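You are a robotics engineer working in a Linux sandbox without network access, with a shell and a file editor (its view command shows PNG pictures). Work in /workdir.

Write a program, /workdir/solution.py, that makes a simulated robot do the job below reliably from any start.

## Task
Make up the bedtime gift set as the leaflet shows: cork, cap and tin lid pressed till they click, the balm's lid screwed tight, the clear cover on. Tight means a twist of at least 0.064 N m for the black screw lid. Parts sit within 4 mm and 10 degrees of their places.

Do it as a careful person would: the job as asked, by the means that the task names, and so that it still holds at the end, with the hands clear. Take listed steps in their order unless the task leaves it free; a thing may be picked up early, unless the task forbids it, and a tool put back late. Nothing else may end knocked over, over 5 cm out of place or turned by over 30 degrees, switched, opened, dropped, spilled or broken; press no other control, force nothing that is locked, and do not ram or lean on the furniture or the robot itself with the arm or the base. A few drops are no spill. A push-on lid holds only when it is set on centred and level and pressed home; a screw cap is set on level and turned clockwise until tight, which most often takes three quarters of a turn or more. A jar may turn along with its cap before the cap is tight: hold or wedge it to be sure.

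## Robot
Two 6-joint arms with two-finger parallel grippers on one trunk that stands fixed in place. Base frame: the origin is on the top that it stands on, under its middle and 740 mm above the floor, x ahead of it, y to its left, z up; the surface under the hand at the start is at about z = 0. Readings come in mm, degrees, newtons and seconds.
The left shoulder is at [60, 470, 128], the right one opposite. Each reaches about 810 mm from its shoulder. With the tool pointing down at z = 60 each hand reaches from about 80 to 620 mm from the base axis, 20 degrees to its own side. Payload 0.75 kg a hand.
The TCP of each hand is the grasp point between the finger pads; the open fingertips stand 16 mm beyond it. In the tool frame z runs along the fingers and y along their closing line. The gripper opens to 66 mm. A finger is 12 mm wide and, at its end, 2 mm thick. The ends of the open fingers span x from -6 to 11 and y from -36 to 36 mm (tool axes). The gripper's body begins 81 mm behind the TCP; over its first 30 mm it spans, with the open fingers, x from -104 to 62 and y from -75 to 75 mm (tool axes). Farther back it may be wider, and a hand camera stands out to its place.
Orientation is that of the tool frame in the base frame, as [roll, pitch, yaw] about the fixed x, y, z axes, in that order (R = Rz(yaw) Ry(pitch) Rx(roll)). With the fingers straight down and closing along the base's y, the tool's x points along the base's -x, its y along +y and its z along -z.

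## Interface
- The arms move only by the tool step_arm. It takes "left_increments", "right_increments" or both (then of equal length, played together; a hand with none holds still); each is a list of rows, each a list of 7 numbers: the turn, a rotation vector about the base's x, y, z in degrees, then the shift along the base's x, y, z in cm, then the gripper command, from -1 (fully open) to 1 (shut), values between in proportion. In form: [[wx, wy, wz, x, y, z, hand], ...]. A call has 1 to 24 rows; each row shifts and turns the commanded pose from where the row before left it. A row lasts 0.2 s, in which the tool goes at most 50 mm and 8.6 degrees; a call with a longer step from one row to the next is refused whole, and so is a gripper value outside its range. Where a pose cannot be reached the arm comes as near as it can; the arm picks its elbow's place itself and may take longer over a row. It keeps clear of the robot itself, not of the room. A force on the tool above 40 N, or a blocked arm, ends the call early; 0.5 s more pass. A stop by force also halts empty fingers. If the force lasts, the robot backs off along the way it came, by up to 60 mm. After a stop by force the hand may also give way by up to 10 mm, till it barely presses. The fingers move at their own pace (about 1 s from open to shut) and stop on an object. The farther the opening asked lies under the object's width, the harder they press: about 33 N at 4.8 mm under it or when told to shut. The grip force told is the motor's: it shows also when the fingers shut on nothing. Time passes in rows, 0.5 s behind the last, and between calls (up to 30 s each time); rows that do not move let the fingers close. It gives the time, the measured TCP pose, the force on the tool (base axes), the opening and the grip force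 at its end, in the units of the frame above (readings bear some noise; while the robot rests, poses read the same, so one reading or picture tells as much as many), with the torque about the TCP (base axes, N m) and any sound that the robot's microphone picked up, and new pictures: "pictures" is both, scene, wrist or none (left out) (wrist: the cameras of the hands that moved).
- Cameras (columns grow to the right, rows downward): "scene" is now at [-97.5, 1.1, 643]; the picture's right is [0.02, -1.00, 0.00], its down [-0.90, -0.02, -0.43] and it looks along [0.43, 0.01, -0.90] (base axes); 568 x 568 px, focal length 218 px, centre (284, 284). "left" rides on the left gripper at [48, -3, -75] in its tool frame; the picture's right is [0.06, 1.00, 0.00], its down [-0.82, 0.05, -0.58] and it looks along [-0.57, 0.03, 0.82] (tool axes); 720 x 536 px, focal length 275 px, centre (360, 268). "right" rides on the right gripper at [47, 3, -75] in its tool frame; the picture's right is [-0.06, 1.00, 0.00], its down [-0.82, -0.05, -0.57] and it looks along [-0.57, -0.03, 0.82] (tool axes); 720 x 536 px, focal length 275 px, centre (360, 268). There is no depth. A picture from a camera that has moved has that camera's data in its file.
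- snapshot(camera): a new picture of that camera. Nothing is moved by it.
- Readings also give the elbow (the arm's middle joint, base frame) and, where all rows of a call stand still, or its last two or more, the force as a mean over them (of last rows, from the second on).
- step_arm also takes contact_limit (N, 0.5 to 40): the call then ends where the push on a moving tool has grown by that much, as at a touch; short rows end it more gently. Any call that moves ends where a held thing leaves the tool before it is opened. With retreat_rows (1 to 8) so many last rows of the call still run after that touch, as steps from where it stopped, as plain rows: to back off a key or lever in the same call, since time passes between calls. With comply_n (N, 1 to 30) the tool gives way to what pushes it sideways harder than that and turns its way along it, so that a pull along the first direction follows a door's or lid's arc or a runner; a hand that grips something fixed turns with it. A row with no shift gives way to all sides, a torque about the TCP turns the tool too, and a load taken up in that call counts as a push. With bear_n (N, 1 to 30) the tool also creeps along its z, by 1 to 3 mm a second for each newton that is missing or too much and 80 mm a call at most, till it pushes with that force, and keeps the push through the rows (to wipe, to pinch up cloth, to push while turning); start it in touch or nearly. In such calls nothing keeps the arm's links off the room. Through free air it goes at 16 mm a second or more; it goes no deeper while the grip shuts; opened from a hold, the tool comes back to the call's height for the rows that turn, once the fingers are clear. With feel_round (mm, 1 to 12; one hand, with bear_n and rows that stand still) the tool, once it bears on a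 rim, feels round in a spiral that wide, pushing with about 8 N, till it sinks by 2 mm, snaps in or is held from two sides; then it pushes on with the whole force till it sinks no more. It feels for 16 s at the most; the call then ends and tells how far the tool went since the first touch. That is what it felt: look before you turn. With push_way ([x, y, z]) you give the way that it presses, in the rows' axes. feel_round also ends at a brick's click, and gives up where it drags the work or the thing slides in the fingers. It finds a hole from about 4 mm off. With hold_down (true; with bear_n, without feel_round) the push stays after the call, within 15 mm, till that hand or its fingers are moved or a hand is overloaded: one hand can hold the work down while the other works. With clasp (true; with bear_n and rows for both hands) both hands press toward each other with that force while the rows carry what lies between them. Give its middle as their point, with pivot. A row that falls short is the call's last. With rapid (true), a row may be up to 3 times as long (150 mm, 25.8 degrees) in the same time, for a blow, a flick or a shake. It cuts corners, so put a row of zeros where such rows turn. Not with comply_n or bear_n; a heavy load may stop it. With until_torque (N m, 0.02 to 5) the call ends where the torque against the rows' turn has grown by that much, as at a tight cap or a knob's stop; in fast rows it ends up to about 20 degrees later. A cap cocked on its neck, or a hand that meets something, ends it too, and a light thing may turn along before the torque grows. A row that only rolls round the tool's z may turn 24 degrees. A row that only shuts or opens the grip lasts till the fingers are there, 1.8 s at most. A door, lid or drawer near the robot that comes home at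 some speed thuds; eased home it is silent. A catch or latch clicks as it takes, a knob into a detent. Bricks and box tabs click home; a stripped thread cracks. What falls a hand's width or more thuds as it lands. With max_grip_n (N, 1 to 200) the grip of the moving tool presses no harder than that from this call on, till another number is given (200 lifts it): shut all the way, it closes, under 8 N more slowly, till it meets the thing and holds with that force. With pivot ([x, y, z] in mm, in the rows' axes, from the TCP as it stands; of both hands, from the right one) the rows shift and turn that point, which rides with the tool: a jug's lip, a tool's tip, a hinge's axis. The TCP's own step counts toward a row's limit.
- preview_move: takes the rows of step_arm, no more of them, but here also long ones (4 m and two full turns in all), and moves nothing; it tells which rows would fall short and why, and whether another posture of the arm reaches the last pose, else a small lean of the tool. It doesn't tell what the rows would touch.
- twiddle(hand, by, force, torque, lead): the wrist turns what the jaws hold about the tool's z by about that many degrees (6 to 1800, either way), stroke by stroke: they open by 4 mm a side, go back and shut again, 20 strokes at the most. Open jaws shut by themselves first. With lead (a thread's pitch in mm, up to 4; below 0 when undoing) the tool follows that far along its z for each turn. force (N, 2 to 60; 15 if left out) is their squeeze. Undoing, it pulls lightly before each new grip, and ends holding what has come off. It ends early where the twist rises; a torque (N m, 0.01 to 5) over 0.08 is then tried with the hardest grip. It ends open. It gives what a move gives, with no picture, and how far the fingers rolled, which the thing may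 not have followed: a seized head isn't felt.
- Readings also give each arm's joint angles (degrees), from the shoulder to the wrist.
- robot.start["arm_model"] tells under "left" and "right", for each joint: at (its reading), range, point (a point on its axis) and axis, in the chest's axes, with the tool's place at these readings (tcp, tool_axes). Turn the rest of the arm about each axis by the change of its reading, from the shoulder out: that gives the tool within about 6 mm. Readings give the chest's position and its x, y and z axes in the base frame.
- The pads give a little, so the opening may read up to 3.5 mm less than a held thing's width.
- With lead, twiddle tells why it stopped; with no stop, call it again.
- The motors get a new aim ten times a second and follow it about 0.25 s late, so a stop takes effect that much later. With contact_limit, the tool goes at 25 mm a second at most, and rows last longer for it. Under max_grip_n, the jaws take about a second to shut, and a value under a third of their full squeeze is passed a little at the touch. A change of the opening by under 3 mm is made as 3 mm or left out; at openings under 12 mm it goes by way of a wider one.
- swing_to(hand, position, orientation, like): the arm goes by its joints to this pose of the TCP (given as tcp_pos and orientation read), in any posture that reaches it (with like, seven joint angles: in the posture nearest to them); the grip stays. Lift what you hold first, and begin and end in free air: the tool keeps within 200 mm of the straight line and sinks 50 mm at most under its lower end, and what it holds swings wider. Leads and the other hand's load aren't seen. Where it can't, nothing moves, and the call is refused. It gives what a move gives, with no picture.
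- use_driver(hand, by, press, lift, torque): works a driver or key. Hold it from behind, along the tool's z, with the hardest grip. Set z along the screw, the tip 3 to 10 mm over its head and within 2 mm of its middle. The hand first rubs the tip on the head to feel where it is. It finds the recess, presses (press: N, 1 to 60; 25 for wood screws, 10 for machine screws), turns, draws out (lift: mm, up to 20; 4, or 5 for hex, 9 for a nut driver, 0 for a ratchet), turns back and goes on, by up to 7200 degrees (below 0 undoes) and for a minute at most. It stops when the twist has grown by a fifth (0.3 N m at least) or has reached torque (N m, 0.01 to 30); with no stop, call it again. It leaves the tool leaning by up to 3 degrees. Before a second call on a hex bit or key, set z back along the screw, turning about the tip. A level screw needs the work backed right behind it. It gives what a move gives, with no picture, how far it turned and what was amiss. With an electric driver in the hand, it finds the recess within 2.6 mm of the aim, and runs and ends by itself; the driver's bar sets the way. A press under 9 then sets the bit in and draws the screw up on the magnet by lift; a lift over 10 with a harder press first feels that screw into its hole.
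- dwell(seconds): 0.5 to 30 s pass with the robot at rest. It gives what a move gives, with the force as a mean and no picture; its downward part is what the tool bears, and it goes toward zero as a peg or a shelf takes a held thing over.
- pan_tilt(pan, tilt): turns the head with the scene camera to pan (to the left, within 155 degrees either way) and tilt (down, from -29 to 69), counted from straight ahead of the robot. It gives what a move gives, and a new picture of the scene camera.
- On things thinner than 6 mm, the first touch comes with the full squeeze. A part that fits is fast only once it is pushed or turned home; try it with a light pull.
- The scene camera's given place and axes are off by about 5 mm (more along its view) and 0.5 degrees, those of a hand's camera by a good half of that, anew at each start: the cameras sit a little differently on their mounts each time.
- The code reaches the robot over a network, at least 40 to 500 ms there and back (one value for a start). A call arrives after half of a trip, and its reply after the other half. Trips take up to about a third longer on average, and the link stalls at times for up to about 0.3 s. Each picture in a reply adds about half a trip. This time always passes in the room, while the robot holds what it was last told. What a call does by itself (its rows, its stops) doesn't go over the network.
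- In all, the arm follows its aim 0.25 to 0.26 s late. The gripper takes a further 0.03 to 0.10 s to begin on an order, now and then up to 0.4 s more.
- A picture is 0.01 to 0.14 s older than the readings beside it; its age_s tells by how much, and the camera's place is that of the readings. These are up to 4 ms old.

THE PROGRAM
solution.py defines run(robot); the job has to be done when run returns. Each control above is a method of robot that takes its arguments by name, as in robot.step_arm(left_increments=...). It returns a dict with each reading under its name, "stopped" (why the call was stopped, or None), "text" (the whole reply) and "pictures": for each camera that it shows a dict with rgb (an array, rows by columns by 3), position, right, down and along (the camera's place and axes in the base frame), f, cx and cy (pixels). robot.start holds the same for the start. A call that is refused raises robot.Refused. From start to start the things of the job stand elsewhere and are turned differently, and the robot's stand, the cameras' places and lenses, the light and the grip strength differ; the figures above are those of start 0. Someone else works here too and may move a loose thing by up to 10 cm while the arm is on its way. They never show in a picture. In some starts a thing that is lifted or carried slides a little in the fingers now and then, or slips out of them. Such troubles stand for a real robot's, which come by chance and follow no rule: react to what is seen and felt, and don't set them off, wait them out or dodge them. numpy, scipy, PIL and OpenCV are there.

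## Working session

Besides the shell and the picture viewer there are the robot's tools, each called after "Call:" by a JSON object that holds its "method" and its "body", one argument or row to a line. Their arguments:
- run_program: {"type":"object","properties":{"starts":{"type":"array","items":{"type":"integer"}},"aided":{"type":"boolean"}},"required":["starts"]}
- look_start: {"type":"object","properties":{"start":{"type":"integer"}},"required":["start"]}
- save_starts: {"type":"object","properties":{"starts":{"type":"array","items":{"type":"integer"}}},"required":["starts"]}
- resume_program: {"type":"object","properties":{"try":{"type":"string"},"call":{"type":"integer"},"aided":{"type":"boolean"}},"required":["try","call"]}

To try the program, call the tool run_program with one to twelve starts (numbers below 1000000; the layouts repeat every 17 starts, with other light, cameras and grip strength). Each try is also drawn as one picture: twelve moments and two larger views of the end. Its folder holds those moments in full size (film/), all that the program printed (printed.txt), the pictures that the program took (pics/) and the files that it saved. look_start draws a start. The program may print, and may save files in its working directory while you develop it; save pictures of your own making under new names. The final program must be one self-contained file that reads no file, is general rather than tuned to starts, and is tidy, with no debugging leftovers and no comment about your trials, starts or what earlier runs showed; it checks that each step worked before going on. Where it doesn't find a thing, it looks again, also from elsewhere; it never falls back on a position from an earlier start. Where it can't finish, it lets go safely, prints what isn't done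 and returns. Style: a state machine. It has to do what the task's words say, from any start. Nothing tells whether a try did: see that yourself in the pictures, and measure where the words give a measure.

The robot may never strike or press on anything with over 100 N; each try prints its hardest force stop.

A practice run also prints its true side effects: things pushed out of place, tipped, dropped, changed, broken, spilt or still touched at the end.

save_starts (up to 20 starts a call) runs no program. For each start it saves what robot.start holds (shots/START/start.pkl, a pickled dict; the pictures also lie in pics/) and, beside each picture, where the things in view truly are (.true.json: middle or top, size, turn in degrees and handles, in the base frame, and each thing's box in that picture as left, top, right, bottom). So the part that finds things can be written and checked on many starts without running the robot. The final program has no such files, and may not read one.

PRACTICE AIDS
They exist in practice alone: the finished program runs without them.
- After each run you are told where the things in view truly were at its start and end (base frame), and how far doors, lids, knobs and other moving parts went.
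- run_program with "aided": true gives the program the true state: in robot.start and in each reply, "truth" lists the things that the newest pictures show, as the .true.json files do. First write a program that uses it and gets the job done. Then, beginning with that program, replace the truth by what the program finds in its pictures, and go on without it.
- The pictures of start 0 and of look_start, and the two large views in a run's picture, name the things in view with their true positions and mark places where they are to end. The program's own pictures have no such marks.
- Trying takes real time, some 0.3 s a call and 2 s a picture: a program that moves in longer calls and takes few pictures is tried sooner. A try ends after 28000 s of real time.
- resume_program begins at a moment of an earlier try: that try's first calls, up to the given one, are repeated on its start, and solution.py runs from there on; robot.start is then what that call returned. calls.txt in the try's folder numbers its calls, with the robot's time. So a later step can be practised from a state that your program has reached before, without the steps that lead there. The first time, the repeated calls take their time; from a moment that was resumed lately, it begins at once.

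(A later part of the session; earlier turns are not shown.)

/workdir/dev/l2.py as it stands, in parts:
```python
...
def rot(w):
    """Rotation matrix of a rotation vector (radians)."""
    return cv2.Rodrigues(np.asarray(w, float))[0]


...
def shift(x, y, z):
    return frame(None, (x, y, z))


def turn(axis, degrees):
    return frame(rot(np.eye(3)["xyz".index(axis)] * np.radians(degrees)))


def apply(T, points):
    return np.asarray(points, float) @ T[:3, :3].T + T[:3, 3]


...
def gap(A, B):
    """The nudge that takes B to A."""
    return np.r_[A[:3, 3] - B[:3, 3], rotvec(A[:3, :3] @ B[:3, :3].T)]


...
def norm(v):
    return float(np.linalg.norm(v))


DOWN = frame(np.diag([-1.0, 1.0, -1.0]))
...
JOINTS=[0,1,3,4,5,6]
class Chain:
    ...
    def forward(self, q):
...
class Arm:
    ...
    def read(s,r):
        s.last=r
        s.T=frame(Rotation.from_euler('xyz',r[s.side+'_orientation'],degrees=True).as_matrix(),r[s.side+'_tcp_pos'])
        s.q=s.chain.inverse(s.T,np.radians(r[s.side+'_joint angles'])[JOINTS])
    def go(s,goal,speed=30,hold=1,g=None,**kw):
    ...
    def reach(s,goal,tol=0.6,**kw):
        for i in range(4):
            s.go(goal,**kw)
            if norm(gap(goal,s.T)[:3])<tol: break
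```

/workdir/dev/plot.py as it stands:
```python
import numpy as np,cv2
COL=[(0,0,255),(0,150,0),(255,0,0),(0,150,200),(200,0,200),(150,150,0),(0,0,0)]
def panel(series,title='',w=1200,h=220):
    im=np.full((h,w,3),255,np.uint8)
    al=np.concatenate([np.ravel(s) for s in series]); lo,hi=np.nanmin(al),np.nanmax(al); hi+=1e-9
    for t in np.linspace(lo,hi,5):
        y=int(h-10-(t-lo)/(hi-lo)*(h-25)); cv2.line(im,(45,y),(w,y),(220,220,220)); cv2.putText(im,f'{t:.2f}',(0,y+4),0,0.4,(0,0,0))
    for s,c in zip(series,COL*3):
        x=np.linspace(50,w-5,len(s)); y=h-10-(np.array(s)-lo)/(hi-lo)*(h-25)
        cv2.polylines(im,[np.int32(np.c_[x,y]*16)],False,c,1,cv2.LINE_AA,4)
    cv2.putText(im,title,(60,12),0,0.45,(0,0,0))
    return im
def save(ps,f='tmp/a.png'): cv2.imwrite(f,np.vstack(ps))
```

View /workdir/tmp/a.png

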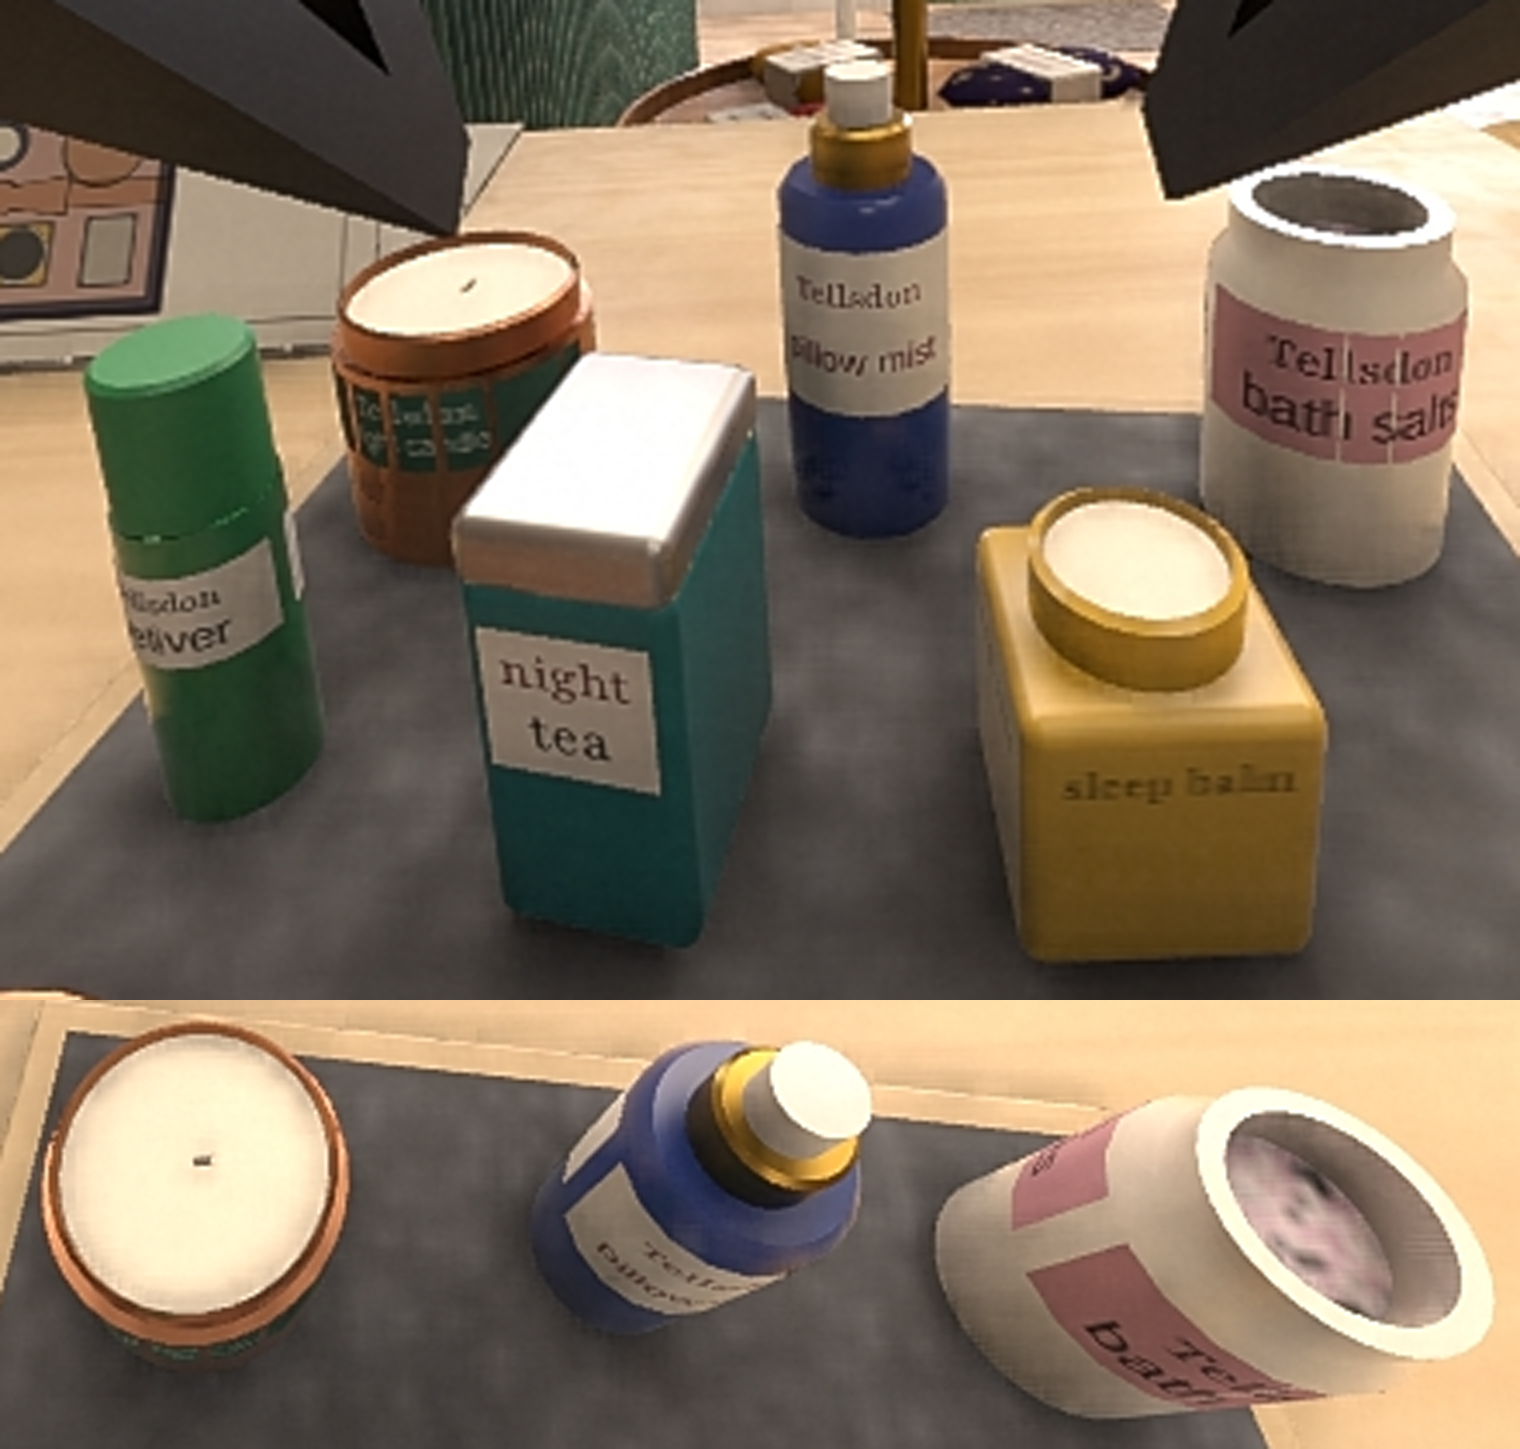

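```bash
cd /workdir
cat dev/l2.py > solution.py; cat >> solution.py <<'E'
import time
def run(robot):
    L=Arm(robot,'left'); R=Arm(robot,'right')
    y=robot.start['right_tcp_pos'][1]; mode={-313:0,-195:1,-255:2}[round(y)]
    log=[]; t0=time.time()
    def jstep(d,n=1,hold=0):
        rows=[]; q0=R.q.copy()
        for i in range(n):
            R.qc=R.qc+np.radians(d)/n; T=R.chain.forward(R.qc)[0]; e=gap(T,R.cmd); R.cmd=T
            rows.append([*map(float,np.degrees(e[3:])),*map(float,e[:3]/10),-1])
        R.read(robot.step_arm(right_increments=rows+[[0,0,0,0,0,0,-1]]*hold))
        log.append((np.array(d,float),n,R.qc.copy(),R.q.copy(),R.T.copy(),{k:v for k,v in R.last.items() if k not in('truth','text')},time.time()-t0))
    L.go(shift(*L.T[:2,3],260)@DOWN); L.go(shift(300,400,260)@DOWN)
    goal=[shift(300,-60,130)@turn('z',70),shift(340,90,130)@turn('z',80)@turn('y',-25),shift(300,-40,130)@turn('z',70)@turn('y',-20)][mode]@DOWN
    R.go(shift(0,0,60)@goal); R.go(goal)
    e=np.eye(6); jstep(e[0]*0)
    for sg,n in ((1,12),(-1,20),(1,16)):
        for i in range(n): jstep(sg*(0.06*e[0]+0.08*e[4]+(0.1*e[2] if mode==2 else 0)),hold=1 if mode==2 else 0)
    jstep(-.2*e[0]-.3*e[4]-.6*e[2])
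    for i in range(3): jstep(e[0]*0,hold=3)
    for n in (1,3,6):
        jstep(-3.4*e[1],n); jstep(e[0]*0); jstep(3.4*e[1],n); jstep(e[0]*0)
    for i in range(8): jstep(.15*e[1])
    for sg,n in ((1,8),(-1,12)):
        for i in range(n): jstep(sg*0.1*(e[3]+e[5]))
    pics=[]
    if mode==0:
        R.reach(shift(300,-110,150)@DOWN,tol=2)
        L.reach(shift(280,100,170)@turn('z',-90)@turn('y',-75)@DOWN,tol=2); pics.append((robot.snapshot(camera='left'),L.last))
        R.reach(shift(300,-110,150)@turn('z',90)@DOWN,tol=2); pics.append((robot.snapshot(camera='left'),R.last))
    pickle.dump((log,pics),open('log.pkl','wb'))
E
```

```text
(no output)
```

Call:
{"method": "run_program", "body": {
  "starts": [0,1,2],
  "aided": true
}}

```text
start 0: the program ran to its end; ended at 134 s after 109 calls; force stops 0; side effects: none; picture: runs/007_start0/film.png
truly, at the start (base frame, mm): purple gift box base middle [304.0, -73.0, 17.0], turned -82.0 degrees; pink foam insert middle [242.0, 387.0, 22.0], turned -108.0 degrees; bath salts jar middle [410.0, -458.0, 44.0], turned -99.0 degrees; pillow mist bottle middle [424.0, -374.0, 57.0], turned -99.0 degrees; travel candle tin middle [432.0, -294.0, 36.0], turned -99.0 degrees; purple roll-on oil middle [276.0, -441.0, 47.0], turned -99.0 degrees; green roll-on oil middle [369.0, -274.0, 47.0], turned -99.0 degrees; square balm jar middle [350.0, -402.0, 35.0], turned -91.0 degrees; teal tea caddy middle [359.0, -336.0, 42.0], turned -105.0 degrees; clear gift cover middle [401.0, 334.0, 73.0], turned -108.0 degrees; cork stopper middle [212.0, -425.0, 22.0], turned 81.0 degrees; white spray cap middle [231.0, -312.0, 25.0], turned 81.0 degrees; copper tin lid middle [304.0, -268.0, 18.0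], turned 81.0 degrees; black screw lid middle [283.0, -366.0, 19.0], turned 81.0 degrees; gift goods board middle [325.0, -358.0, 6.0], turned -99.0 degrees; gift set leaflet middle [604.0, -33.0, 133.0], turned -90.0 degrees
truly, at the end (base frame, mm): purple gift box base middle [304.0, -73.0, 17.0], turned -82.0 degrees; pink foam insert middle [242.0, 387.0, 22.0], turned -108.0 degrees; bath salts jar middle [410.0, -458.0, 44.0], turned -99.0 degrees; pillow mist bottle middle [424.0, -374.0, 57.0], turned -99.0 degrees; travel candle tin middle [432.0, -294.0, 36.0], turned -99.0 degrees; purple roll-on oil middle [276.0, -441.0, 47.0], turned -99.0 degrees; green roll-on oil middle [369.0, -274.0, 47.0], turned -99.0 degrees; square balm jar middle [350.0, -402.0, 35.0], turned -91.0 degrees; teal tea caddy middle [359.0, -336.0, 42.0], turned -105.0 degrees; clear gift cover middle [401.0, 334.0, 73.0], turned -108.0 degrees; cork stopper middle [212.0, -425.0, 22.0], turned 81.0 degrees; white spray cap middle [231.0, -312.0, 25.0], turned 81.0 degrees; copper tin lid middle [304.0, -268.0, 18.0], turned 81.0 degrees; black screw lid middle [283.0, -366.0, 19.0], turned 81.0 degrees; gift goods board middle [325.0, -358.0, 6.0], turned -99.0 degrees; gift set leaflet middle [604.0, -33.0, 133.0], turned -90.0 degrees

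start 1: the program ran to its end; ended at 94 s after 97 calls; force stops 0; side effects: none; picture: runs/007_start1/film.png
truly, at the start (base frame, mm): purple gift box base middle [303.0, 38.0, 17.0], turned -108.0 degrees; pink foam insert middle [237.0, 341.0, 22.0], turned -96.0 degrees; bath salts jar middle [433.0, -424.0, 44.0], turned -83.0 degrees; pillow mist bottle middle [423.0, -339.0, 57.0], turned -83.0 degrees; travel candle tin middle [409.0, -260.0, 36.0], turned -83.0 degrees; purple roll-on oil middle [300.0, -445.0, 47.0], turned -83.0 degrees; green roll-on oil middle [343.0, -258.0, 47.0], turned -83.0 degrees; square balm jar middle [361.0, -387.0, 35.0], turned -75.0 degrees; teal tea caddy middle [351.0, -321.0, 42.0], turned -89.0 degrees; clear gift cover middle [405.0, 324.0, 73.0], turned -96.0 degrees; cork stopper middle [235.0, -447.0, 22.0], turned 97.0 degrees; white spray cap middle [221.0, -333.0, 25.0], turned 97.0 degrees; copper tin lid middle [279.0, -271.0, 18.0], turned 97.0 degrees; black screw lid middle [286.0, -371.0, 19.0], turned 97.0 degrees; gift set leaflet middle [593.0, -53.0, 133.0], turned -90.0 degrees; gift packaging board middle [325.0, 332.0, 6.0], turned -96.0 degrees
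truly, at the end (base frame, mm): purple gift box base middle [303.0, 38.0, 17.0], turned -108.0 degrees; pink foam insert middle [237.0, 341.0, 22.0], turned -96.0 degrees; bath salts jar middle [433.0, -424.0, 44.0], turned -83.0 degrees; travel candle tin middle [409.0, -260.0, 36.0], turned -83.0 degrees; purple roll-on oil middle [300.0, -445.0, 47.0], turned -83.0 degrees; green roll-on oil middle [343.0, -258.0, 47.0], turned -83.0 degrees; teal tea caddy middle [351.0, -321.0, 42.0], turned -89.0 degrees; clear gift cover middle [405.0, 324.0, 73.0], turned -96.0 degrees; cork stopper middle [235.0, -447.0, 22.0], turned 97.0 degrees; white spray cap middle [221.0, -333.0, 25.0], turned 97.0 degrees; copper tin lid middle [279.0, -271.0, 18.0], turned 97.0 degrees; black screw lid middle [286.0, -371.0, 19.0], turned 97.0 degrees; gift packaging board middle [325.0, 332.0, 6.0], turned -96.0 degrees; gift set leaflet middle [593.0, -53.0, 133.0], turned -90.0 degrees

start 2: the program ran to its end; ended at 113 s after 97 calls; force stops 0; side effects: none; picture: runs/007_start2/film.png
truly, at the start (base frame, mm): purple gift box base middle [291.0, -63.0, 17.0], turned -96.0 degrees; pink foam insert middle [235.0, 236.0, 22.0], turned -90.0 degrees; bath salts jar middle [443.0, -425.0, 44.0], turned -84.0 degrees; pillow mist bottle middle [435.0, -341.0, 57.0], turned -84.0 degrees; travel candle tin middle [422.0, -262.0, 36.0], turned -84.0 degrees; purple roll-on oil middle [309.0, -444.0, 47.0], turned -84.0 degrees; green roll-on oil middle [356.0, -258.0, 47.0], turned -84.0 degrees; square balm jar middle [371.0, -387.0, 35.0], turned -76.0 degrees; teal tea caddy middle [362.0, -321.0, 42.0], turned -90.0 degrees; clear gift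 cover middle [403.0, 236.0, 73.0], turned -90.0 degrees; cork stopper middle [244.0, -445.0, 22.0], turned 96.0 degrees; white spray cap middle [233.0, -331.0, 25.0], turned 96.0 degrees; copper tin lid middle [292.0, -269.0, 18.0], turned 96.0 degrees; black screw lid middle [297.0, -369.0, 19.0], turned 96.0 degrees; gift goods board middle [335.0, -351.0, 6.0], turned -84.0 degrees; gift packaging board middle [323.0, 236.0, 6.0], turned -90.0 degrees
truly, at the end (base frame, mm): purple gift box base middle [291.0, -63.0, 17.0], turned -96.0 degrees; pink foam insert middle [235.0, 236.0, 22.0], turned -90.0 degrees; bath salts jar middle [443.0, -425.0, 44.0], turned -84.0 degrees; pillow mist bottle middle [435.0, -341.0, 57.0], turned -84.0 degrees; travel candle tin middle [422.0, -262.0, 36.0], turned -84.0 degrees; purple roll-on oil middle [309.0, -444.0, 47.0], turned -84.0 degrees; green roll-on oil middle [356.0, -258.0, 47.0], turned -84.0 degrees; square balm jar middle [371.0, -387.0, 35.0], turned -76.0 degrees; teal tea caddy middle [362.0, -321.0, 42.0], turned -90.0 degrees; clear gift cover middle [403.0, 236.0, 73.0], turned -90.0 degrees; cork stopper middle [244.0, -445.0, 22.0], turned 96.0 degrees; white spray cap middle [233.0, -331.0, 25.0], turned 96.0 degrees; copper tin lid middle [292.0, -269.0, 18.0], turned 96.0 degrees; black screw lid middle [297.0, -369.0, 19.0], turned 96.0 degrees; gift packaging board middle [323.0, 236.0, 6.0], turned -90.0 degrees; gift set leaflet middle [604.0, -16.0, 133.0], turned -90.0 degrees
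```

```bash
cd /workdir/dev; cat > an7.py <<'E'
from ba import *
from plot import *
ps=[]
for s in range(3):
    log,pics=pickle.load(open(f'runs/007_start{s}/log.pkl','rb'))
    st=pickle.load(open(f'shots/{s}/start.pkl','rb')); ch=Chain(st,'right')
    QC=np.degrees([l[2] for l in log]); Q=[]
    for l in log:
        qr=np.radians(l[5]['right_joint angles'])[JOINTS]; T,J=ch.forward(qr); W=np.r_[[1/.05]*3,[1/np.radians(.04)]*3]
        Q.append(qr+np.linalg.lstsq(np.vstack([J*W[:,None],np.eye(6)/np.radians(.04)]),np.r_[gap(l[4],T)*W,np.zeros(6)],rcond=None)[0])
    Q=np.degrees(Q); print(Q[0],log[-1][-1],log[-1][5]['time_s'])
    a=slice(0,53); ps.append(panel([(Q-Q[0])[a,0],(QC-QC[0])[a,0],(Q-Q[0])[a,4],(QC-QC[0])[a,4],(Q-Q[0])[a,2],(QC-QC[0])[a,2],(Q-Q[0])[a,1]],'j0 red/green j4 blue/ochre j2 mag/cyan j1 black',h=230))
    a=slice(52,None); ps.append(panel([(Q-Q[52])[a,j] for j in range(6)],'j0 red j1 green j2 blue j3 ochre j4 mag j5 cyan',h=150))
save(ps)
E
python3 an7.py
```

```text
[ 59.63  24.52  75.78   0.4   80.46 -10.8 ] 260.07361817359924 109.5
[ 60.93  42.72  49.2    9.47  66.38 -21.31] 222.3460750579834 94.4
[ 58.99  15.68  91.79   5.58  54.6  -13.91] 263.36216282844543 112.8
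```

View /workdir/tmp/a.png

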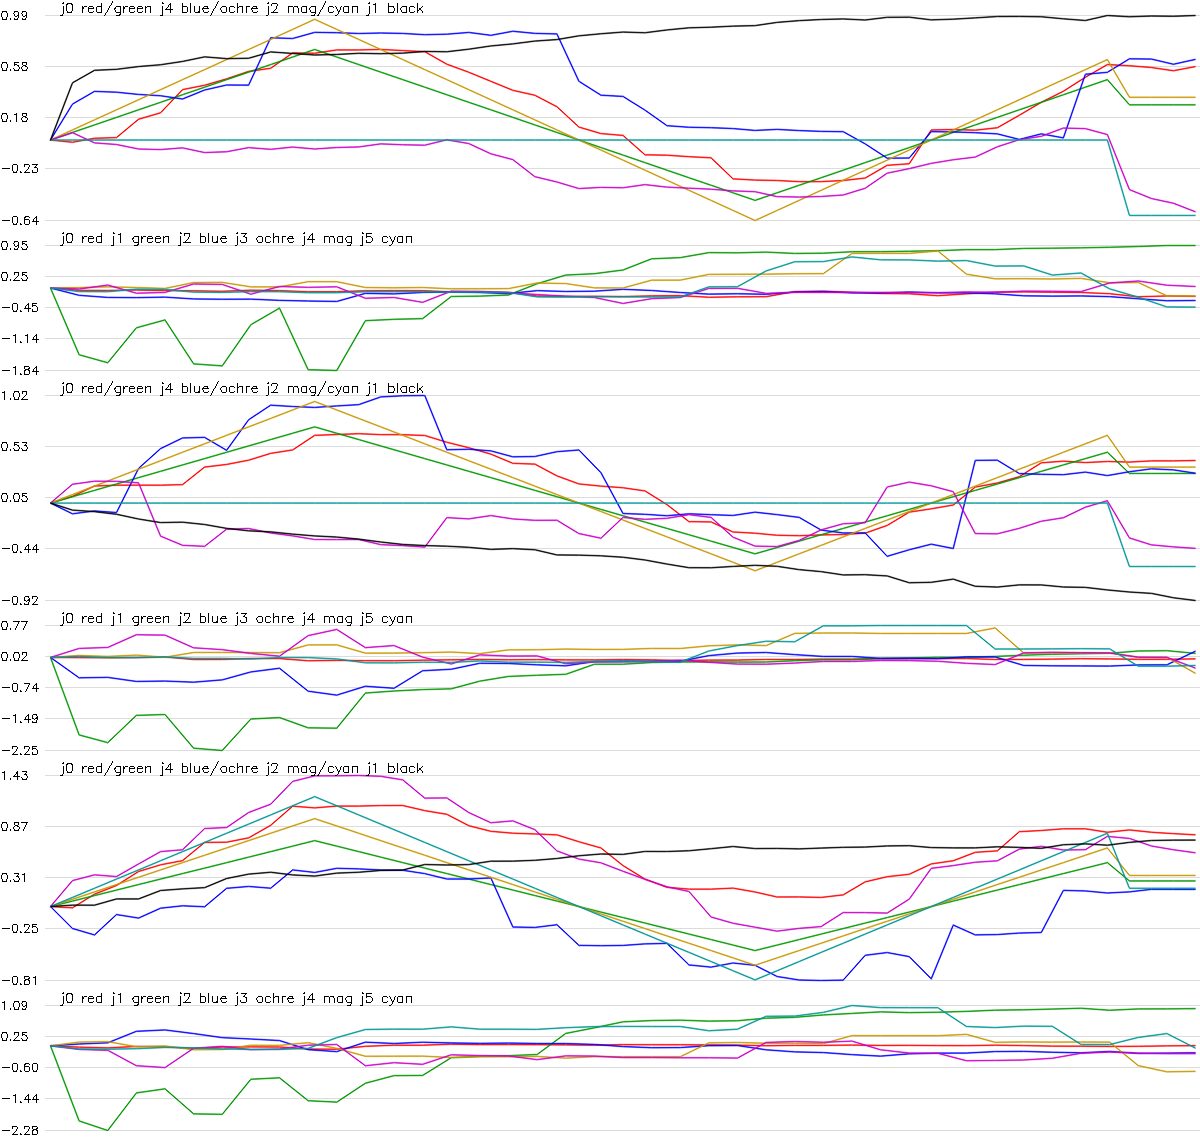

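```bash
cd /workdir/dev; cat > an8.py <<'E'
from ba import *
from plot import *
ps=[]
for s in range(3):
    log,pics=pickle.load(open(f'runs/007_start{s}/log.pkl','rb'))
    st=pickle.load(open(f'shots/{s}/start.pkl','rb')); ch=Chain(st,'right')
    C=[ch.forward(l[2])[0] for l in log]; M=[l[4] for l in log]
    az=np.arctan2(M[0][1,3]+470,M[0][0,3]-60); A=rot([0,0,-az])
    f=lambda L: np.array([np.r_[A@gap(T,L[0])[:3],np.degrees(A@gap(T,L[0])[3:])] for T in L])
    c,m=f(C),f(M); a=slice(0,53)
    ps.append(panel([m[a,0],c[a,0],m[a,1],c[a,1],m[a,4]*5,c[a,4]*5],'radial red/green(cmd) tang blue/ochre(cmd) pitch*5 mag/cyan(cmd)',h=230))
    if s==0:
        ims=[(255*(p['pictures']['left']['rgb'][::-1,::-1]/255.)**.6).astype(np.uint8)[130:,60:660] for p,l in pics]
        pic=np.hstack(ims)[...,::-1]
save(ps+[pic])
E
python3 an8.py
```

```text
(no output)
```

View /workdir/tmp/a.png

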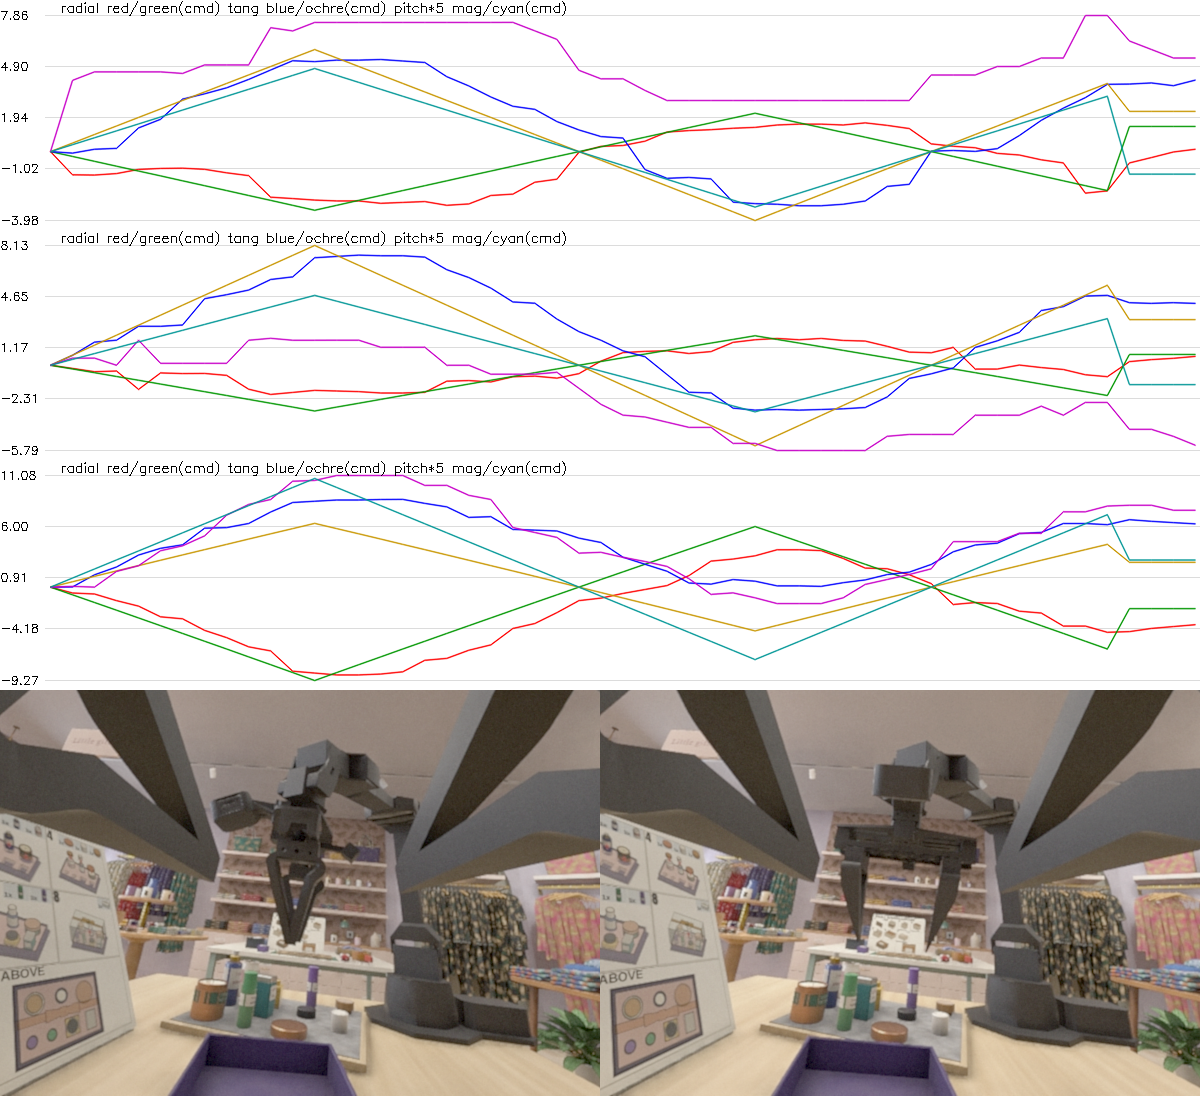

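```bash
cd /workdir
cat dev/l2.py > solution.py; cat >> solution.py <<'E'
def run(robot):
    L=Arm(robot,'left'); R=Arm(robot,'right')
    y=robot.start['right_tcp_pos'][1]; mode={-313:0,-195:1,-255:2,-369:3}[round(y)]
    log=[]; rng=np.random.default_rng(1); W=np.radians([.2,1.3,.65,.25,.3,.22]); e=np.eye(6); rad=np.radians
    def play(qs,hold=1):
        rows=[]
        for q in qs:
            R.qc=q; T=R.chain.forward(q)[0]; d=gap(T,R.cmd); R.cmd=T
            rows.append([*map(float,np.degrees(d[3:])),*map(float,d[:3]/10),-1])
        R.read(robot.step_arm(right_increments=rows+[[0,0,0,0,0,0,-1]]*hold))
    L.go(shift(*L.T[:2,3],260)@DOWN); L.go(shift(300,400,260)@DOWN)
    if mode==0: open('prev.txt','w').write(str(robot.preview_move(right_increments=[[0,0,0,1,0,0,-1],[0,0,0,0,60,0,-1]])))
    goal=shift(310,0,150)@turn('z',75)@turn('y',-15)@DOWN
    R.go(shift(0,0,60)@goal); R.go(goal)
    def dither(c,j1=0):
        return [c+rad([.45,j1,1.1,.5,.7,.5])*a for a in (1,-.8,.6,-.4)]+[c]
    way=np.array([1,0,1,1,-1,1])
    for trial in range(10):
        R.go(shift(0,0,25)@goal); R.go(goal)
        tip=lambda: apply(R.T,[0,0,0])+[0,0,0]
        want=tip()+np.r_[rng.uniform(-2,2,2),0]
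        c=R.qc-W*R.hist[-1][6]*np.array([1,0,1,1,1,1]); errs=[]
        if mode==2: play(dither(c))
        if mode==1: c=c+W*way; play([c-way*(2*W+rad(.4)),c-way*W,c])
        push=W.copy()
        for it in range(5):
            err=(want-tip())[:2]; errs.append(err)
            J=R.chain.forward(R.q)[1]
            d=np.zeros(6); d[[0,4]]=np.linalg.solve(J[:2][:,[0,4]],err)
            if mode==0:
                s=np.sign(d)*(np.abs(d)>rad(.02)); q0=R.q.copy(); b=c+d+s*push
                play([b,b,c+d]); mv=R.q-q0; c=c+mv*(np.abs(s)>0)
                push=np.clip(push+0.5*s*(d-mv),0,3*W)
            if mode==1: c=c+d*.8; play([c-way*(2*W+rad(.4)),c-way*W,c])
            if mode==2: c=c+d*.8; play(dither(c))
            if mode==3:
                d=np.linalg.solve(J,np.r_[err,0,0,0,0]); c=R.qc+d; play([c])
        errs.append((want-tip())[:2])
        p0=tip(); J=R.chain.forward(R.q)[1]; c=R.qc.copy(); ds=[]
        for k in range(2):
            d=e[1]*rad(.45) if mode!=3 else np.linalg.solve(J,np.r_[0,0,-4,0,0,0])
            play([c+d*.5,c+d]); c=R.qc.copy(); m=tip()-p0
            ds.append(np.r_[m[:2]-(J[:2,1]/J[2,1]*m[2] if mode!=3 else 0),m[2]])
        log.append((np.array(errs),np.array(ds)))
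    pickle.dump(log,open('log.pkl','wb'))
E
```

```text
(no output)
```

Call:
{"method": "run_program", "body": {
  "starts": [0,1,2,3],
  "aided": true
}}

```text
start 0: the program ran to its end; ended at 148 s after 95 calls; force stops 0; side effects: none; picture: runs/008_start0/film.png
truly, at the start (base frame, mm): purple gift box base middle [304.0, -73.0, 17.0], turned -82.0 degrees; pink foam insert middle [242.0, 387.0, 22.0], turned -108.0 degrees; bath salts jar middle [410.0, -458.0, 44.0], turned -99.0 degrees; pillow mist bottle middle [424.0, -374.0, 57.0], turned -99.0 degrees; travel candle tin middle [432.0, -294.0, 36.0], turned -99.0 degrees; purple roll-on oil middle [276.0, -441.0, 47.0], turned -99.0 degrees; green roll-on oil middle [369.0, -274.0, 47.0], turned -99.0 degrees; square balm jar middle [350.0, -402.0, 35.0], turned -91.0 degrees; teal tea caddy middle [359.0, -336.0, 42.0], turned -105.0 degrees; clear gift cover middle [401.0, 334.0, 73.0], turned -108.0 degrees; cork stopper middle [212.0, -425.0, 22.0], turned 81.0 degrees; white spray cap middle [231.0, -312.0, 25.0], turned 81.0 degrees; copper tin lid middle [304.0, -268.0, 18.0], turned 81.0 degrees; black screw lid middle [283.0, -366.0, 19.0], turned 81.0 degrees; gift goods board middle [325.0, -358.0, 6.0], turned -99.0 degrees; gift set leaflet middle [604.0, -33.0, 133.0], turned -90.0 degrees
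truly, at the end (base frame, mm): purple gift box base middle [304.0, -73.0, 17.0], turned -82.0 degrees; pink foam insert middle [242.0, 387.0, 22.0], turned -108.0 degrees; bath salts jar middle [410.0, -458.0, 44.0], turned -99.0 degrees; pillow mist bottle middle [424.0, -374.0, 57.0], turned -99.0 degrees; travel candle tin middle [432.0, -294.0, 36.0], turned -99.0 degrees; purple roll-on oil middle [276.0, -441.0, 47.0], turned -99.0 degrees; green roll-on oil middle [369.0, -274.0, 47.0], turned -99.0 degrees; square balm jar middle [350.0, -402.0, 35.0], turned -91.0 degrees; teal tea caddy middle [359.0, -336.0, 42.0], turned -105.0 degrees; clear gift cover middle [401.0, 334.0, 73.0], turned -108.0 degrees; cork stopper middle [212.0, -425.0, 22.0], turned 81.0 degrees; white spray cap middle [231.0, -312.0, 25.0], turned 81.0 degrees; copper tin lid middle [304.0, -268.0, 18.0], turned 81.0 degrees; black screw lid middle [283.0, -366.0, 19.0], turned 81.0 degrees; gift packaging board middle [325.0, 360.0, 6.0], turned -108.0 degrees; gift set leaflet middle [604.0, -33.0, 133.0], turned -90.0 degrees

start 1: the program ran to its end; ended at 146 s after 104 calls; force stops 0; side effects: none; picture: runs/008_start1/film.png
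truly, at the start (base frame, mm): purple gift box base middle [303.0, 38.0, 17.0], turned -108.0 degrees; pink foam insert middle [237.0, 341.0, 22.0], turned -96.0 degrees; bath salts jar middle [433.0, -424.0, 44.0], turned -83.0 degrees; pillow mist bottle middle [423.0, -339.0, 57.0], turned -83.0 degrees; travel candle tin middle [409.0, -260.0, 36.0], turned -83.0 degrees; purple roll-on oil middle [300.0, -445.0, 47.0], turned -83.0 degrees; green roll-on oil middle [343.0, -258.0, 47.0], turned -83.0 degrees; square balm jar middle [361.0, -387.0, 35.0], turned -75.0 degrees; teal tea caddy middle [351.0, -321.0, 42.0], turned -89.0 degrees; clear gift cover middle [405.0, 324.0, 73.0], turned -96.0 degrees; cork stopper middle [235.0, -447.0, 22.0], turned 97.0 degrees; white spray cap middle [221.0, -333.0, 25.0], turned 97.0 degrees; copper tin lid middle [279.0, -271.0, 18.0], turned 97.0 degrees; black screw lid middle [286.0, -371.0, 19.0], turned 97.0 degrees; gift set leaflet middle [593.0, -53.0, 133.0], turned -90.0 degrees; gift packaging board middle [325.0, 332.0, 6.0], turned -96.0 degrees
truly, at the end (base frame, mm): purple gift box base middle [303.0, 38.0, 17.0], turned -108.0 degrees; pink foam insert middle [237.0, 341.0, 22.0], turned -96.0 degrees; bath salts jar middle [433.0, -424.0, 44.0], turned -83.0 degrees; pillow mist bottle middle [423.0, -339.0, 57.0], turned -83.0 degrees; travel candle tin middle [409.0, -260.0, 36.0], turned -83.0 degrees; purple roll-on oil middle [300.0, -445.0, 47.0], turned -83.0 degrees; green roll-on oil middle [343.0, -258.0, 47.0], turned -83.0 degrees; square balm jar middle [361.0, -387.0, 35.0], turned -75.0 degrees; teal tea caddy middle [351.0, -321.0, 42.0], turned -89.0 degrees; clear gift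 cover middle [405.0, 324.0, 73.0], turned -96.0 degrees; cork stopper middle [235.0, -447.0, 22.0], turned 97.0 degrees; white spray cap middle [221.0, -333.0, 25.0], turned 97.0 degrees; copper tin lid middle [279.0, -271.0, 18.0], turned 97.0 degrees; black screw lid middle [286.0, -371.0, 19.0], turned 97.0 degrees; gift packaging board middle [325.0, 332.0, 6.0], turned -96.0 degrees; gift set leaflet middle [593.0, -53.0, 133.0], turned -90.0 degrees

start 2: the program ran to its end; ended at 179 s after 104 calls; force stops 0; side effects: none; picture: runs/008_start2/film.png
truly, at the start (base frame, mm): purple gift box base middle [291.0, -63.0, 17.0], turned -96.0 degrees; pink foam insert middle [235.0, 236.0, 22.0], turned -90.0 degrees; bath salts jar middle [443.0, -425.0, 44.0], turned -84.0 degrees; pillow mist bottle middle [435.0, -341.0, 57.0], turned -84.0 degrees; travel candle tin middle [422.0, -262.0, 36.0], turned -84.0 degrees; purple roll-on oil middle [309.0, -444.0, 47.0], turned -84.0 degrees; green roll-on oil middle [356.0, -258.0, 47.0], turned -84.0 degrees; square balm jar middle [371.0, -387.0, 35.0], turned -76.0 degrees; teal tea caddy middle [362.0, -321.0, 42.0], turned -90.0 degrees; clear gift cover middle [403.0, 236.0, 73.0], turned -90.0 degrees; cork stopper middle [244.0, -445.0, 22.0], turned 96.0 degrees; white spray cap middle [233.0, -331.0, 25.0], turned 96.0 degrees; copper tin lid middle [292.0, -269.0, 18.0], turned 96.0 degrees; black screw lid middle [297.0, -369.0, 19.0], turned 96.0 degrees; gift goods board middle [335.0, -351.0, 6.0], turned -84.0 degrees; gift packaging board middle [323.0, 236.0, 6.0], turned -90.0 degrees
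truly, at the end (base frame, mm): purple gift box base middle [291.0, -63.0, 17.0], turned -96.0 degrees; pink foam insert middle [235.0, 236.0, 22.0], turned -90.0 degrees; bath salts jar middle [443.0, -425.0, 44.0], turned -84.0 degrees; pillow mist bottle middle [435.0, -341.0, 57.0], turned -84.0 degrees; travel candle tin middle [422.0, -262.0, 36.0], turned -84.0 degrees; purple roll-on oil middle [309.0, -444.0, 47.0], turned -84.0 degrees; green roll-on oil middle [356.0, -258.0, 47.0], turned -84.0 degrees; square balm jar middle [371.0, -387.0, 35.0], turned -76.0 degrees; teal tea caddy middle [362.0, -321.0, 42.0], turned -90.0 degrees; clear gift cover middle [403.0, 236.0, 73.0], turned -90.0 degrees; cork stopper middle [244.0, -445.0, 22.0], turned 96.0 degrees; white spray cap middle [233.0, -331.0, 25.0], turned 96.0 degrees; copper tin lid middle [292.0, -269.0, 18.0], turned 96.0 degrees; black screw lid middle [297.0, -369.0, 19.0], turned 96.0 degrees; gift packaging board middle [323.0, 236.0, 6.0], turned -90.0 degrees; gift set leaflet middle [604.0, -16.0, 133.0], turned -90.0 degrees

start 3: the program ran to its end; ended at 109 s after 94 calls; force stops 0; side effects: none; picture: runs/008_start3/film.png
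truly, at the start (base frame, mm): purple gift box base middle [294.0, -63.0, 17.0], turned -69.0 degrees; pink foam insert middle [201.0, 244.0, 22.0], turned -87.0 degrees; bath salts jar middle [429.0, -433.0, 44.0], turned -87.0 degrees; pillow mist bottle middle [425.0, -348.0, 57.0], turned -87.0 degrees; travel candle tin middle [417.0, -269.0, 36.0], turned -87.0 degrees; purple roll-on oil middle [294.0, -444.0, 47.0], turned -87.0 degrees; green roll-on oil middle [351.0, -262.0, 47.0], turned -87.0 degrees; square balm jar middle [359.0, -391.0, 35.0], turned -79.0 degrees; teal tea caddy middle [354.0, -325.0, 42.0], turned -93.0 degrees; clear gift cover middle [369.0, 254.0, 73.0], turned -87.0 degrees; cork stopper middle [229.0, -442.0, 22.0], turned 93.0 degrees; white spray cap middle [224.0, -327.0, 25.0], turned 93.0 degrees; copper tin lid middle [286.0, -270.0, 18.0], turned 93.0 degrees; black screw lid middle [286.0, -370.0, 19.0], turned 93.0 degrees; gift goods board middle [325.0, -353.0, 6.0], turned -87.0 degrees; gift packaging board middle [289.0, 249.0, 6.0], turned -87.0 degrees
truly, at the end (base frame, mm): purple gift box base middle [294.0, -63.0, 17.0], turned -69.0 degrees; pink foam insert middle [201.0, 244.0, 22.0], turned -87.0 degrees; bath salts jar middle [429.0, -433.0, 44.0], turned -87.0 degrees; pillow mist bottle middle [425.0, -348.0, 57.0], turned -87.0 degrees; travel candle tin middle [417.0, -269.0, 36.0], turned -87.0 degrees; purple roll-on oil middle [294.0, -444.0, 47.0], turned -87.0 degrees; green roll-on oil middle [351.0, -262.0, 47.0], turned -87.0 degrees; square balm jar middle [359.0, -391.0, 35.0], turned -79.0 degrees; teal tea caddy middle [354.0, -325.0, 42.0], turned -93.0 degrees; clear gift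 cover middle [369.0, 254.0, 73.0], turned -87.0 degrees; cork stopper middle [229.0, -442.0, 22.0], turned 93.0 degrees; white spray cap middle [224.0, -327.0, 25.0], turned 93.0 degrees; copper tin lid middle [286.0, -270.0, 18.0], turned 93.0 degrees; black screw lid middle [286.0, -370.0, 19.0], turned 93.0 degrees; gift packaging board middle [289.0, 249.0, 6.0], turned -87.0 degrees; gift set leaflet middle [598.0, -40.0, 133.0], turned -90.0 degrees
```

```bash
cd /workdir/dev; cat runs/008_start0/prev.txt; echo; cat > an9.py <<'E'
from ba import *
np.set_printoptions(precision=1)
for s in range(4):
    print('mode',s)
    for e,d in pickle.load(open(f'runs/008_start{s}/log.pkl','rb')): print(np.linalg.norm(e,axis=1),'drift',np.linalg.norm(d[:,:2],axis=1),'dz',d[:,2])
E
python3 an9.py
```

```text
{'stopped': None, 'text': 'right hand would fall short: row 2 (row 2: joint 5 at its end (1 is at the shoulder); short by 370.0 mm and 0.0 degrees; no clear posture reaches the last pose from here)', 'right hand would fall short': 'row 2 (row 2: joint 5 at its end (1 is at the shoulder); short by 370.0 mm and 0.0 degrees; no clear posture reaches the last pose from here)', 'truth': [{'name': 'purple gift box base', 'centre': [304.0, -73.0, 17.0], 'size': [218.0, 148.0, 34.0], 'yaw': -82.0, 'tilt': 0, 'foot_top_z': [0.0, 34.0]}, {'name': 'pink foam insert', 'centre': [242.0, 387.0, 22.0], 'size': [198.0, 128.0, 20.0], 'yaw': -108.0, 'tilt': 0, 'foot_top_z': [12.0, 32.0]}, {'name': 'bath salts jar', 'centre': [410.0, -458.0, 44.0], 'size': [42.0, 42.0, 64.0], 'yaw': -99.0, 'tilt': 0, 'foot_top_z': [12.0, 76.0]}, {'name': 'pillow mist bottle', 'centre': [424.0, -374.0, 57.0], 'size': [32.0, 32.0, 90.0], 'yaw': -99.0, 'tilt': 0, 'foot_top_z': [12.0, 102.0]}, {'name': 'travel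 candle tin', 'centre': [432.0, -294.0, 36.0], 'size': [50.0, 50.0, 48.0], 'yaw': -99.0, 'tilt': 0, 'foot_top_z': [12.0, 60.0]}, {'name': 'purple roll-on oil', 'centre': [276.0, -441.0, 47.0], 'size': [22.0, 22.0, 70.0], 'yaw': -99.0, 'tilt': 0, 'foot_top_z': [12.0, 82.0]}, {'name': 'green roll-on oil', 'centre': [369.0, -274.0, 47.0], 'size': [22.0, 22.0, 70.0], 'yaw': -99.0, 'tilt': 0, 'foot_top_z': [12.0, 82.0]}, {'name': 'square balm jar', 'centre': [350.0, -402.0, 35.0], 'size': [36.0, 36.0, 45.0], 'yaw': -91.0, 'tilt': 0, 'foot_top_z': [12.0, 57.0]}, {'name': 'teal tea caddy', 'centre': [359.0, -336.0, 42.0], 'size': [28.0, 40.0, 60.0], 'yaw': -105.0, 'tilt': 0, 'foot_top_z': [12.0, 72.0]}, {'name': 'clear gift cover', 'centre': [401.0, 334.0, 73.0], 'size': [214.0, 144.0, 121.0], 'yaw': -108.0, 'tilt': 0, 'foot_top_z': [12.0, 133.0]}, {'name': 'cork stopper', 'centre': [212.0, -425.0, 22.0], 'size': [36.0, 36.0, 20.0], 'yaw': 81.0, 'tilt': 0, 'foot_top_z': [12.0, 33.0]}, {'name': 'white spray cap', 'centre': [231.0, -312.0, 25.0], 'size': [25.0, 25.0, 25.0], 'yaw': 81.0, 'tilt': 0, 'foot_top_z': [12.0, 37.0]}, {'name': 'copper tin lid', 'centre': [304.0, -268.0, 18.0], 'size': [52.0, 52.0, 12.0], 'yaw': 81.0, 'tilt': 0, 'foot_top_z': [12.0, 24.0]}, {'name': 'black screw lid', 'centre': [283.0, -366.0, 19.0], 'size': [34.0, 34.0, 13.0], 'yaw': 81.0, 'tilt': 0, 'foot_top_z': [12.0, 25.0]}, {'name': 'gift goods board', 'centre': [325.0, -358.0, 6.0], 'size': [250.0, 280.0, 12.0], 'yaw': -99.0, 'tilt': 0, 'foot_top_z': [0.0, 12.0]}, {'name': 'gift packaging board', 'centre': [325.0, 360.0, 6.0], 'size': [250.0, 335.0, 12.0], 'yaw': -108.0, 'tilt': 0, 'foot_top_z': [0.0, 12.0]}], 'pictures': {}}
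mode 0
[ 1.8  0.8  0.9  0.6  0.3  0.3] drift [ 0.4  0.6] dz [ 0.1  0.4]
[ 2.3  0.4  1.   0.9  0.8  0.9] drift [ 0.6  0.8] dz [-3.7 -3.7]
[ 0.8  0.6  0.6  0.6  0.8  1.7] drift [ 0.7  1.1] dz [-1.  -6.8]
[ 1.4  2.5  1.9  0.7  0.7  0.5] drift [ 0.3  0.6] dz [-0.4 -2.8]
[ 1.9  1.4  1.2  0.7  0.5  0.8] drift [ 1.   0.2] dz [-2.4 -2.6]
[ 1.   1.6  0.7  1.3  2.4  1.1] drift [ 1.5  0.8] dz [-2.8 -3.9]
[ 1.3  1.2  1.9  1.6  1.5  1.1] drift [ 0.4  0.6] dz [-0.5 -7. ]
[ 0.8  1.8  0.6  0.6  0.5  0.5] drift [ 1.   0.7] dz [-1.5 -4.8]
[ 1.5  1.1  0.6  1.4  0.8  2.3] drift [ 0.4  0.2] dz [-0.2 -3.6]
[ 1.5  1.1  1.5  0.9  0.7  0.7] drift [ 0.2  0.2] dz [-1.9 -5.4]
mode 1
[ 1.1  0.8  0.3  1.   0.8  1.1] drift [ 0.8  1.3] dz [-2.3 -4.2]
[ 1.   0.9  0.7  0.9  0.3  1.1] drift [ 1.1  1.3] dz [-2.2 -4.8]
[ 1.4  1.1  0.8  0.2  1.   1.7] drift [ 0.9  1. ] dz [-6.8 -8.5]
[ 2.1  0.8  1.   1.1  1.3  0.5] drift [ 1.1  1.3] dz [-2.5 -7. ]
[ 2.4  1.1  0.6  1.3  0.3  0.8] drift [ 1.2  1.5] dz [-0.8 -3.8]
[ 2.3  0.6  0.7  0.6  1.8  0.9] drift [ 0.4  0.6] dz [-1.2 -6.3]
[ 0.9  0.8  1.   0.8  0.9  0.7] drift [ 0.3  0.9] dz [-0.2 -0.5]
[ 1.7  0.3  1.3  0.6  0.3  0.4] drift [ 0.7  0.9] dz [-3.1 -7. ]
[ 1.8  1.8  0.6  0.8  0.3  1.4] drift [ 0.9  1.6] dz [-2.9 -3.6]
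[ 0.6  1.6  1.1  0.7  1.   1.2] drift [ 1.   1.2] dz [-0.8 -3.8]
mode 2
[ 1.9  1.   1.7  0.8  1.1  0.7] drift [ 0.2  0.4] dz [ 0.4  0.5]
[ 1.7  1.5  1.3  0.7  1.2  0.2] drift [ 0.2  0.6] dz [-1.6 -8.2]
[ 1.1  2.5  0.3  1.   0.5  1. ] drift [ 0.5  0.7] dz [ 0.2 -3. ]
[ 2.3  1.7  1.9  1.9  0.9  0.6] drift [ 0.8  0.6] dz [ 0.9  1.3]
[ 3.8  0.6  0.5  2.6  1.3  2.2] drift [ 0.6  0.4] dz [-1.9 -6.6]
[ 1.2  1.1  0.9  0.5  1.3  0.9] drift [ 0.7  0.3] dz [-0.6 -3.8]
[ 1.4  1.1  1.5  1.3  0.4  0.4] drift [ 0.3  0.6] dz [-1.8 -4.6]
[ 1.9  1.1  1.2  1.1  0.8  0.6] drift [ 0.7  0.5] dz [ 0.  -3.3]
[ 1.6  0.8  1.7  1.4  2.1  0.9] drift [ 0.6  0.1] dz [ 0.4  1. ]
[ 3.2  1.3  0.9  0.5  1.8  1.7] drift [ 0.5  0.4] dz [-0.1 -3.3]
mode 3
[ 1.8  1.3  1.6  0.3  0.5  0.6] drift [ 1.3  1.9] dz [ 0.1 -2.6]
[ 2.3  1.   1.1  1.1  0.5  0.6] drift [ 0.8  2.5] dz [ 0.2 -2.2]
[ 0.8  0.7  0.5  0.5  0.6  0.8] drift [ 1.1  0.9] dz [-1.4 -5.1]
[ 1.4  1.3  1.   0.8  0.3  0.1] drift [ 0.9  2.6] dz [-1.3 -3.2]
[ 1.9  1.5  1.3  0.8  1.1  1.1] drift [ 1.8  2.1] dz [ 0.  -2.5]
[ 1.   1.1  1.1  1.1  0.7  0.5] drift [ 1.1  2.6] dz [-0.8 -3.3]
[ 1.3  1.1  1.   0.8  0.7  0.6] drift [ 1.4  1.6] dz [-0.5 -4.1]
[ 0.8  0.6  0.1  0.1  0.8  0.9] drift [ 0.8  1.1] dz [-1.1 -4.5]
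[ 1.5  1.7  1.1  1.2  1.2  1.2] drift [ 1.4  3.2] dz [-1.4 -2.4]
[ 1.5  0.6  0.5  0.5  0.5  0.4] drift [ 0.1  0.5] dz [-2.6 -6.8]
```

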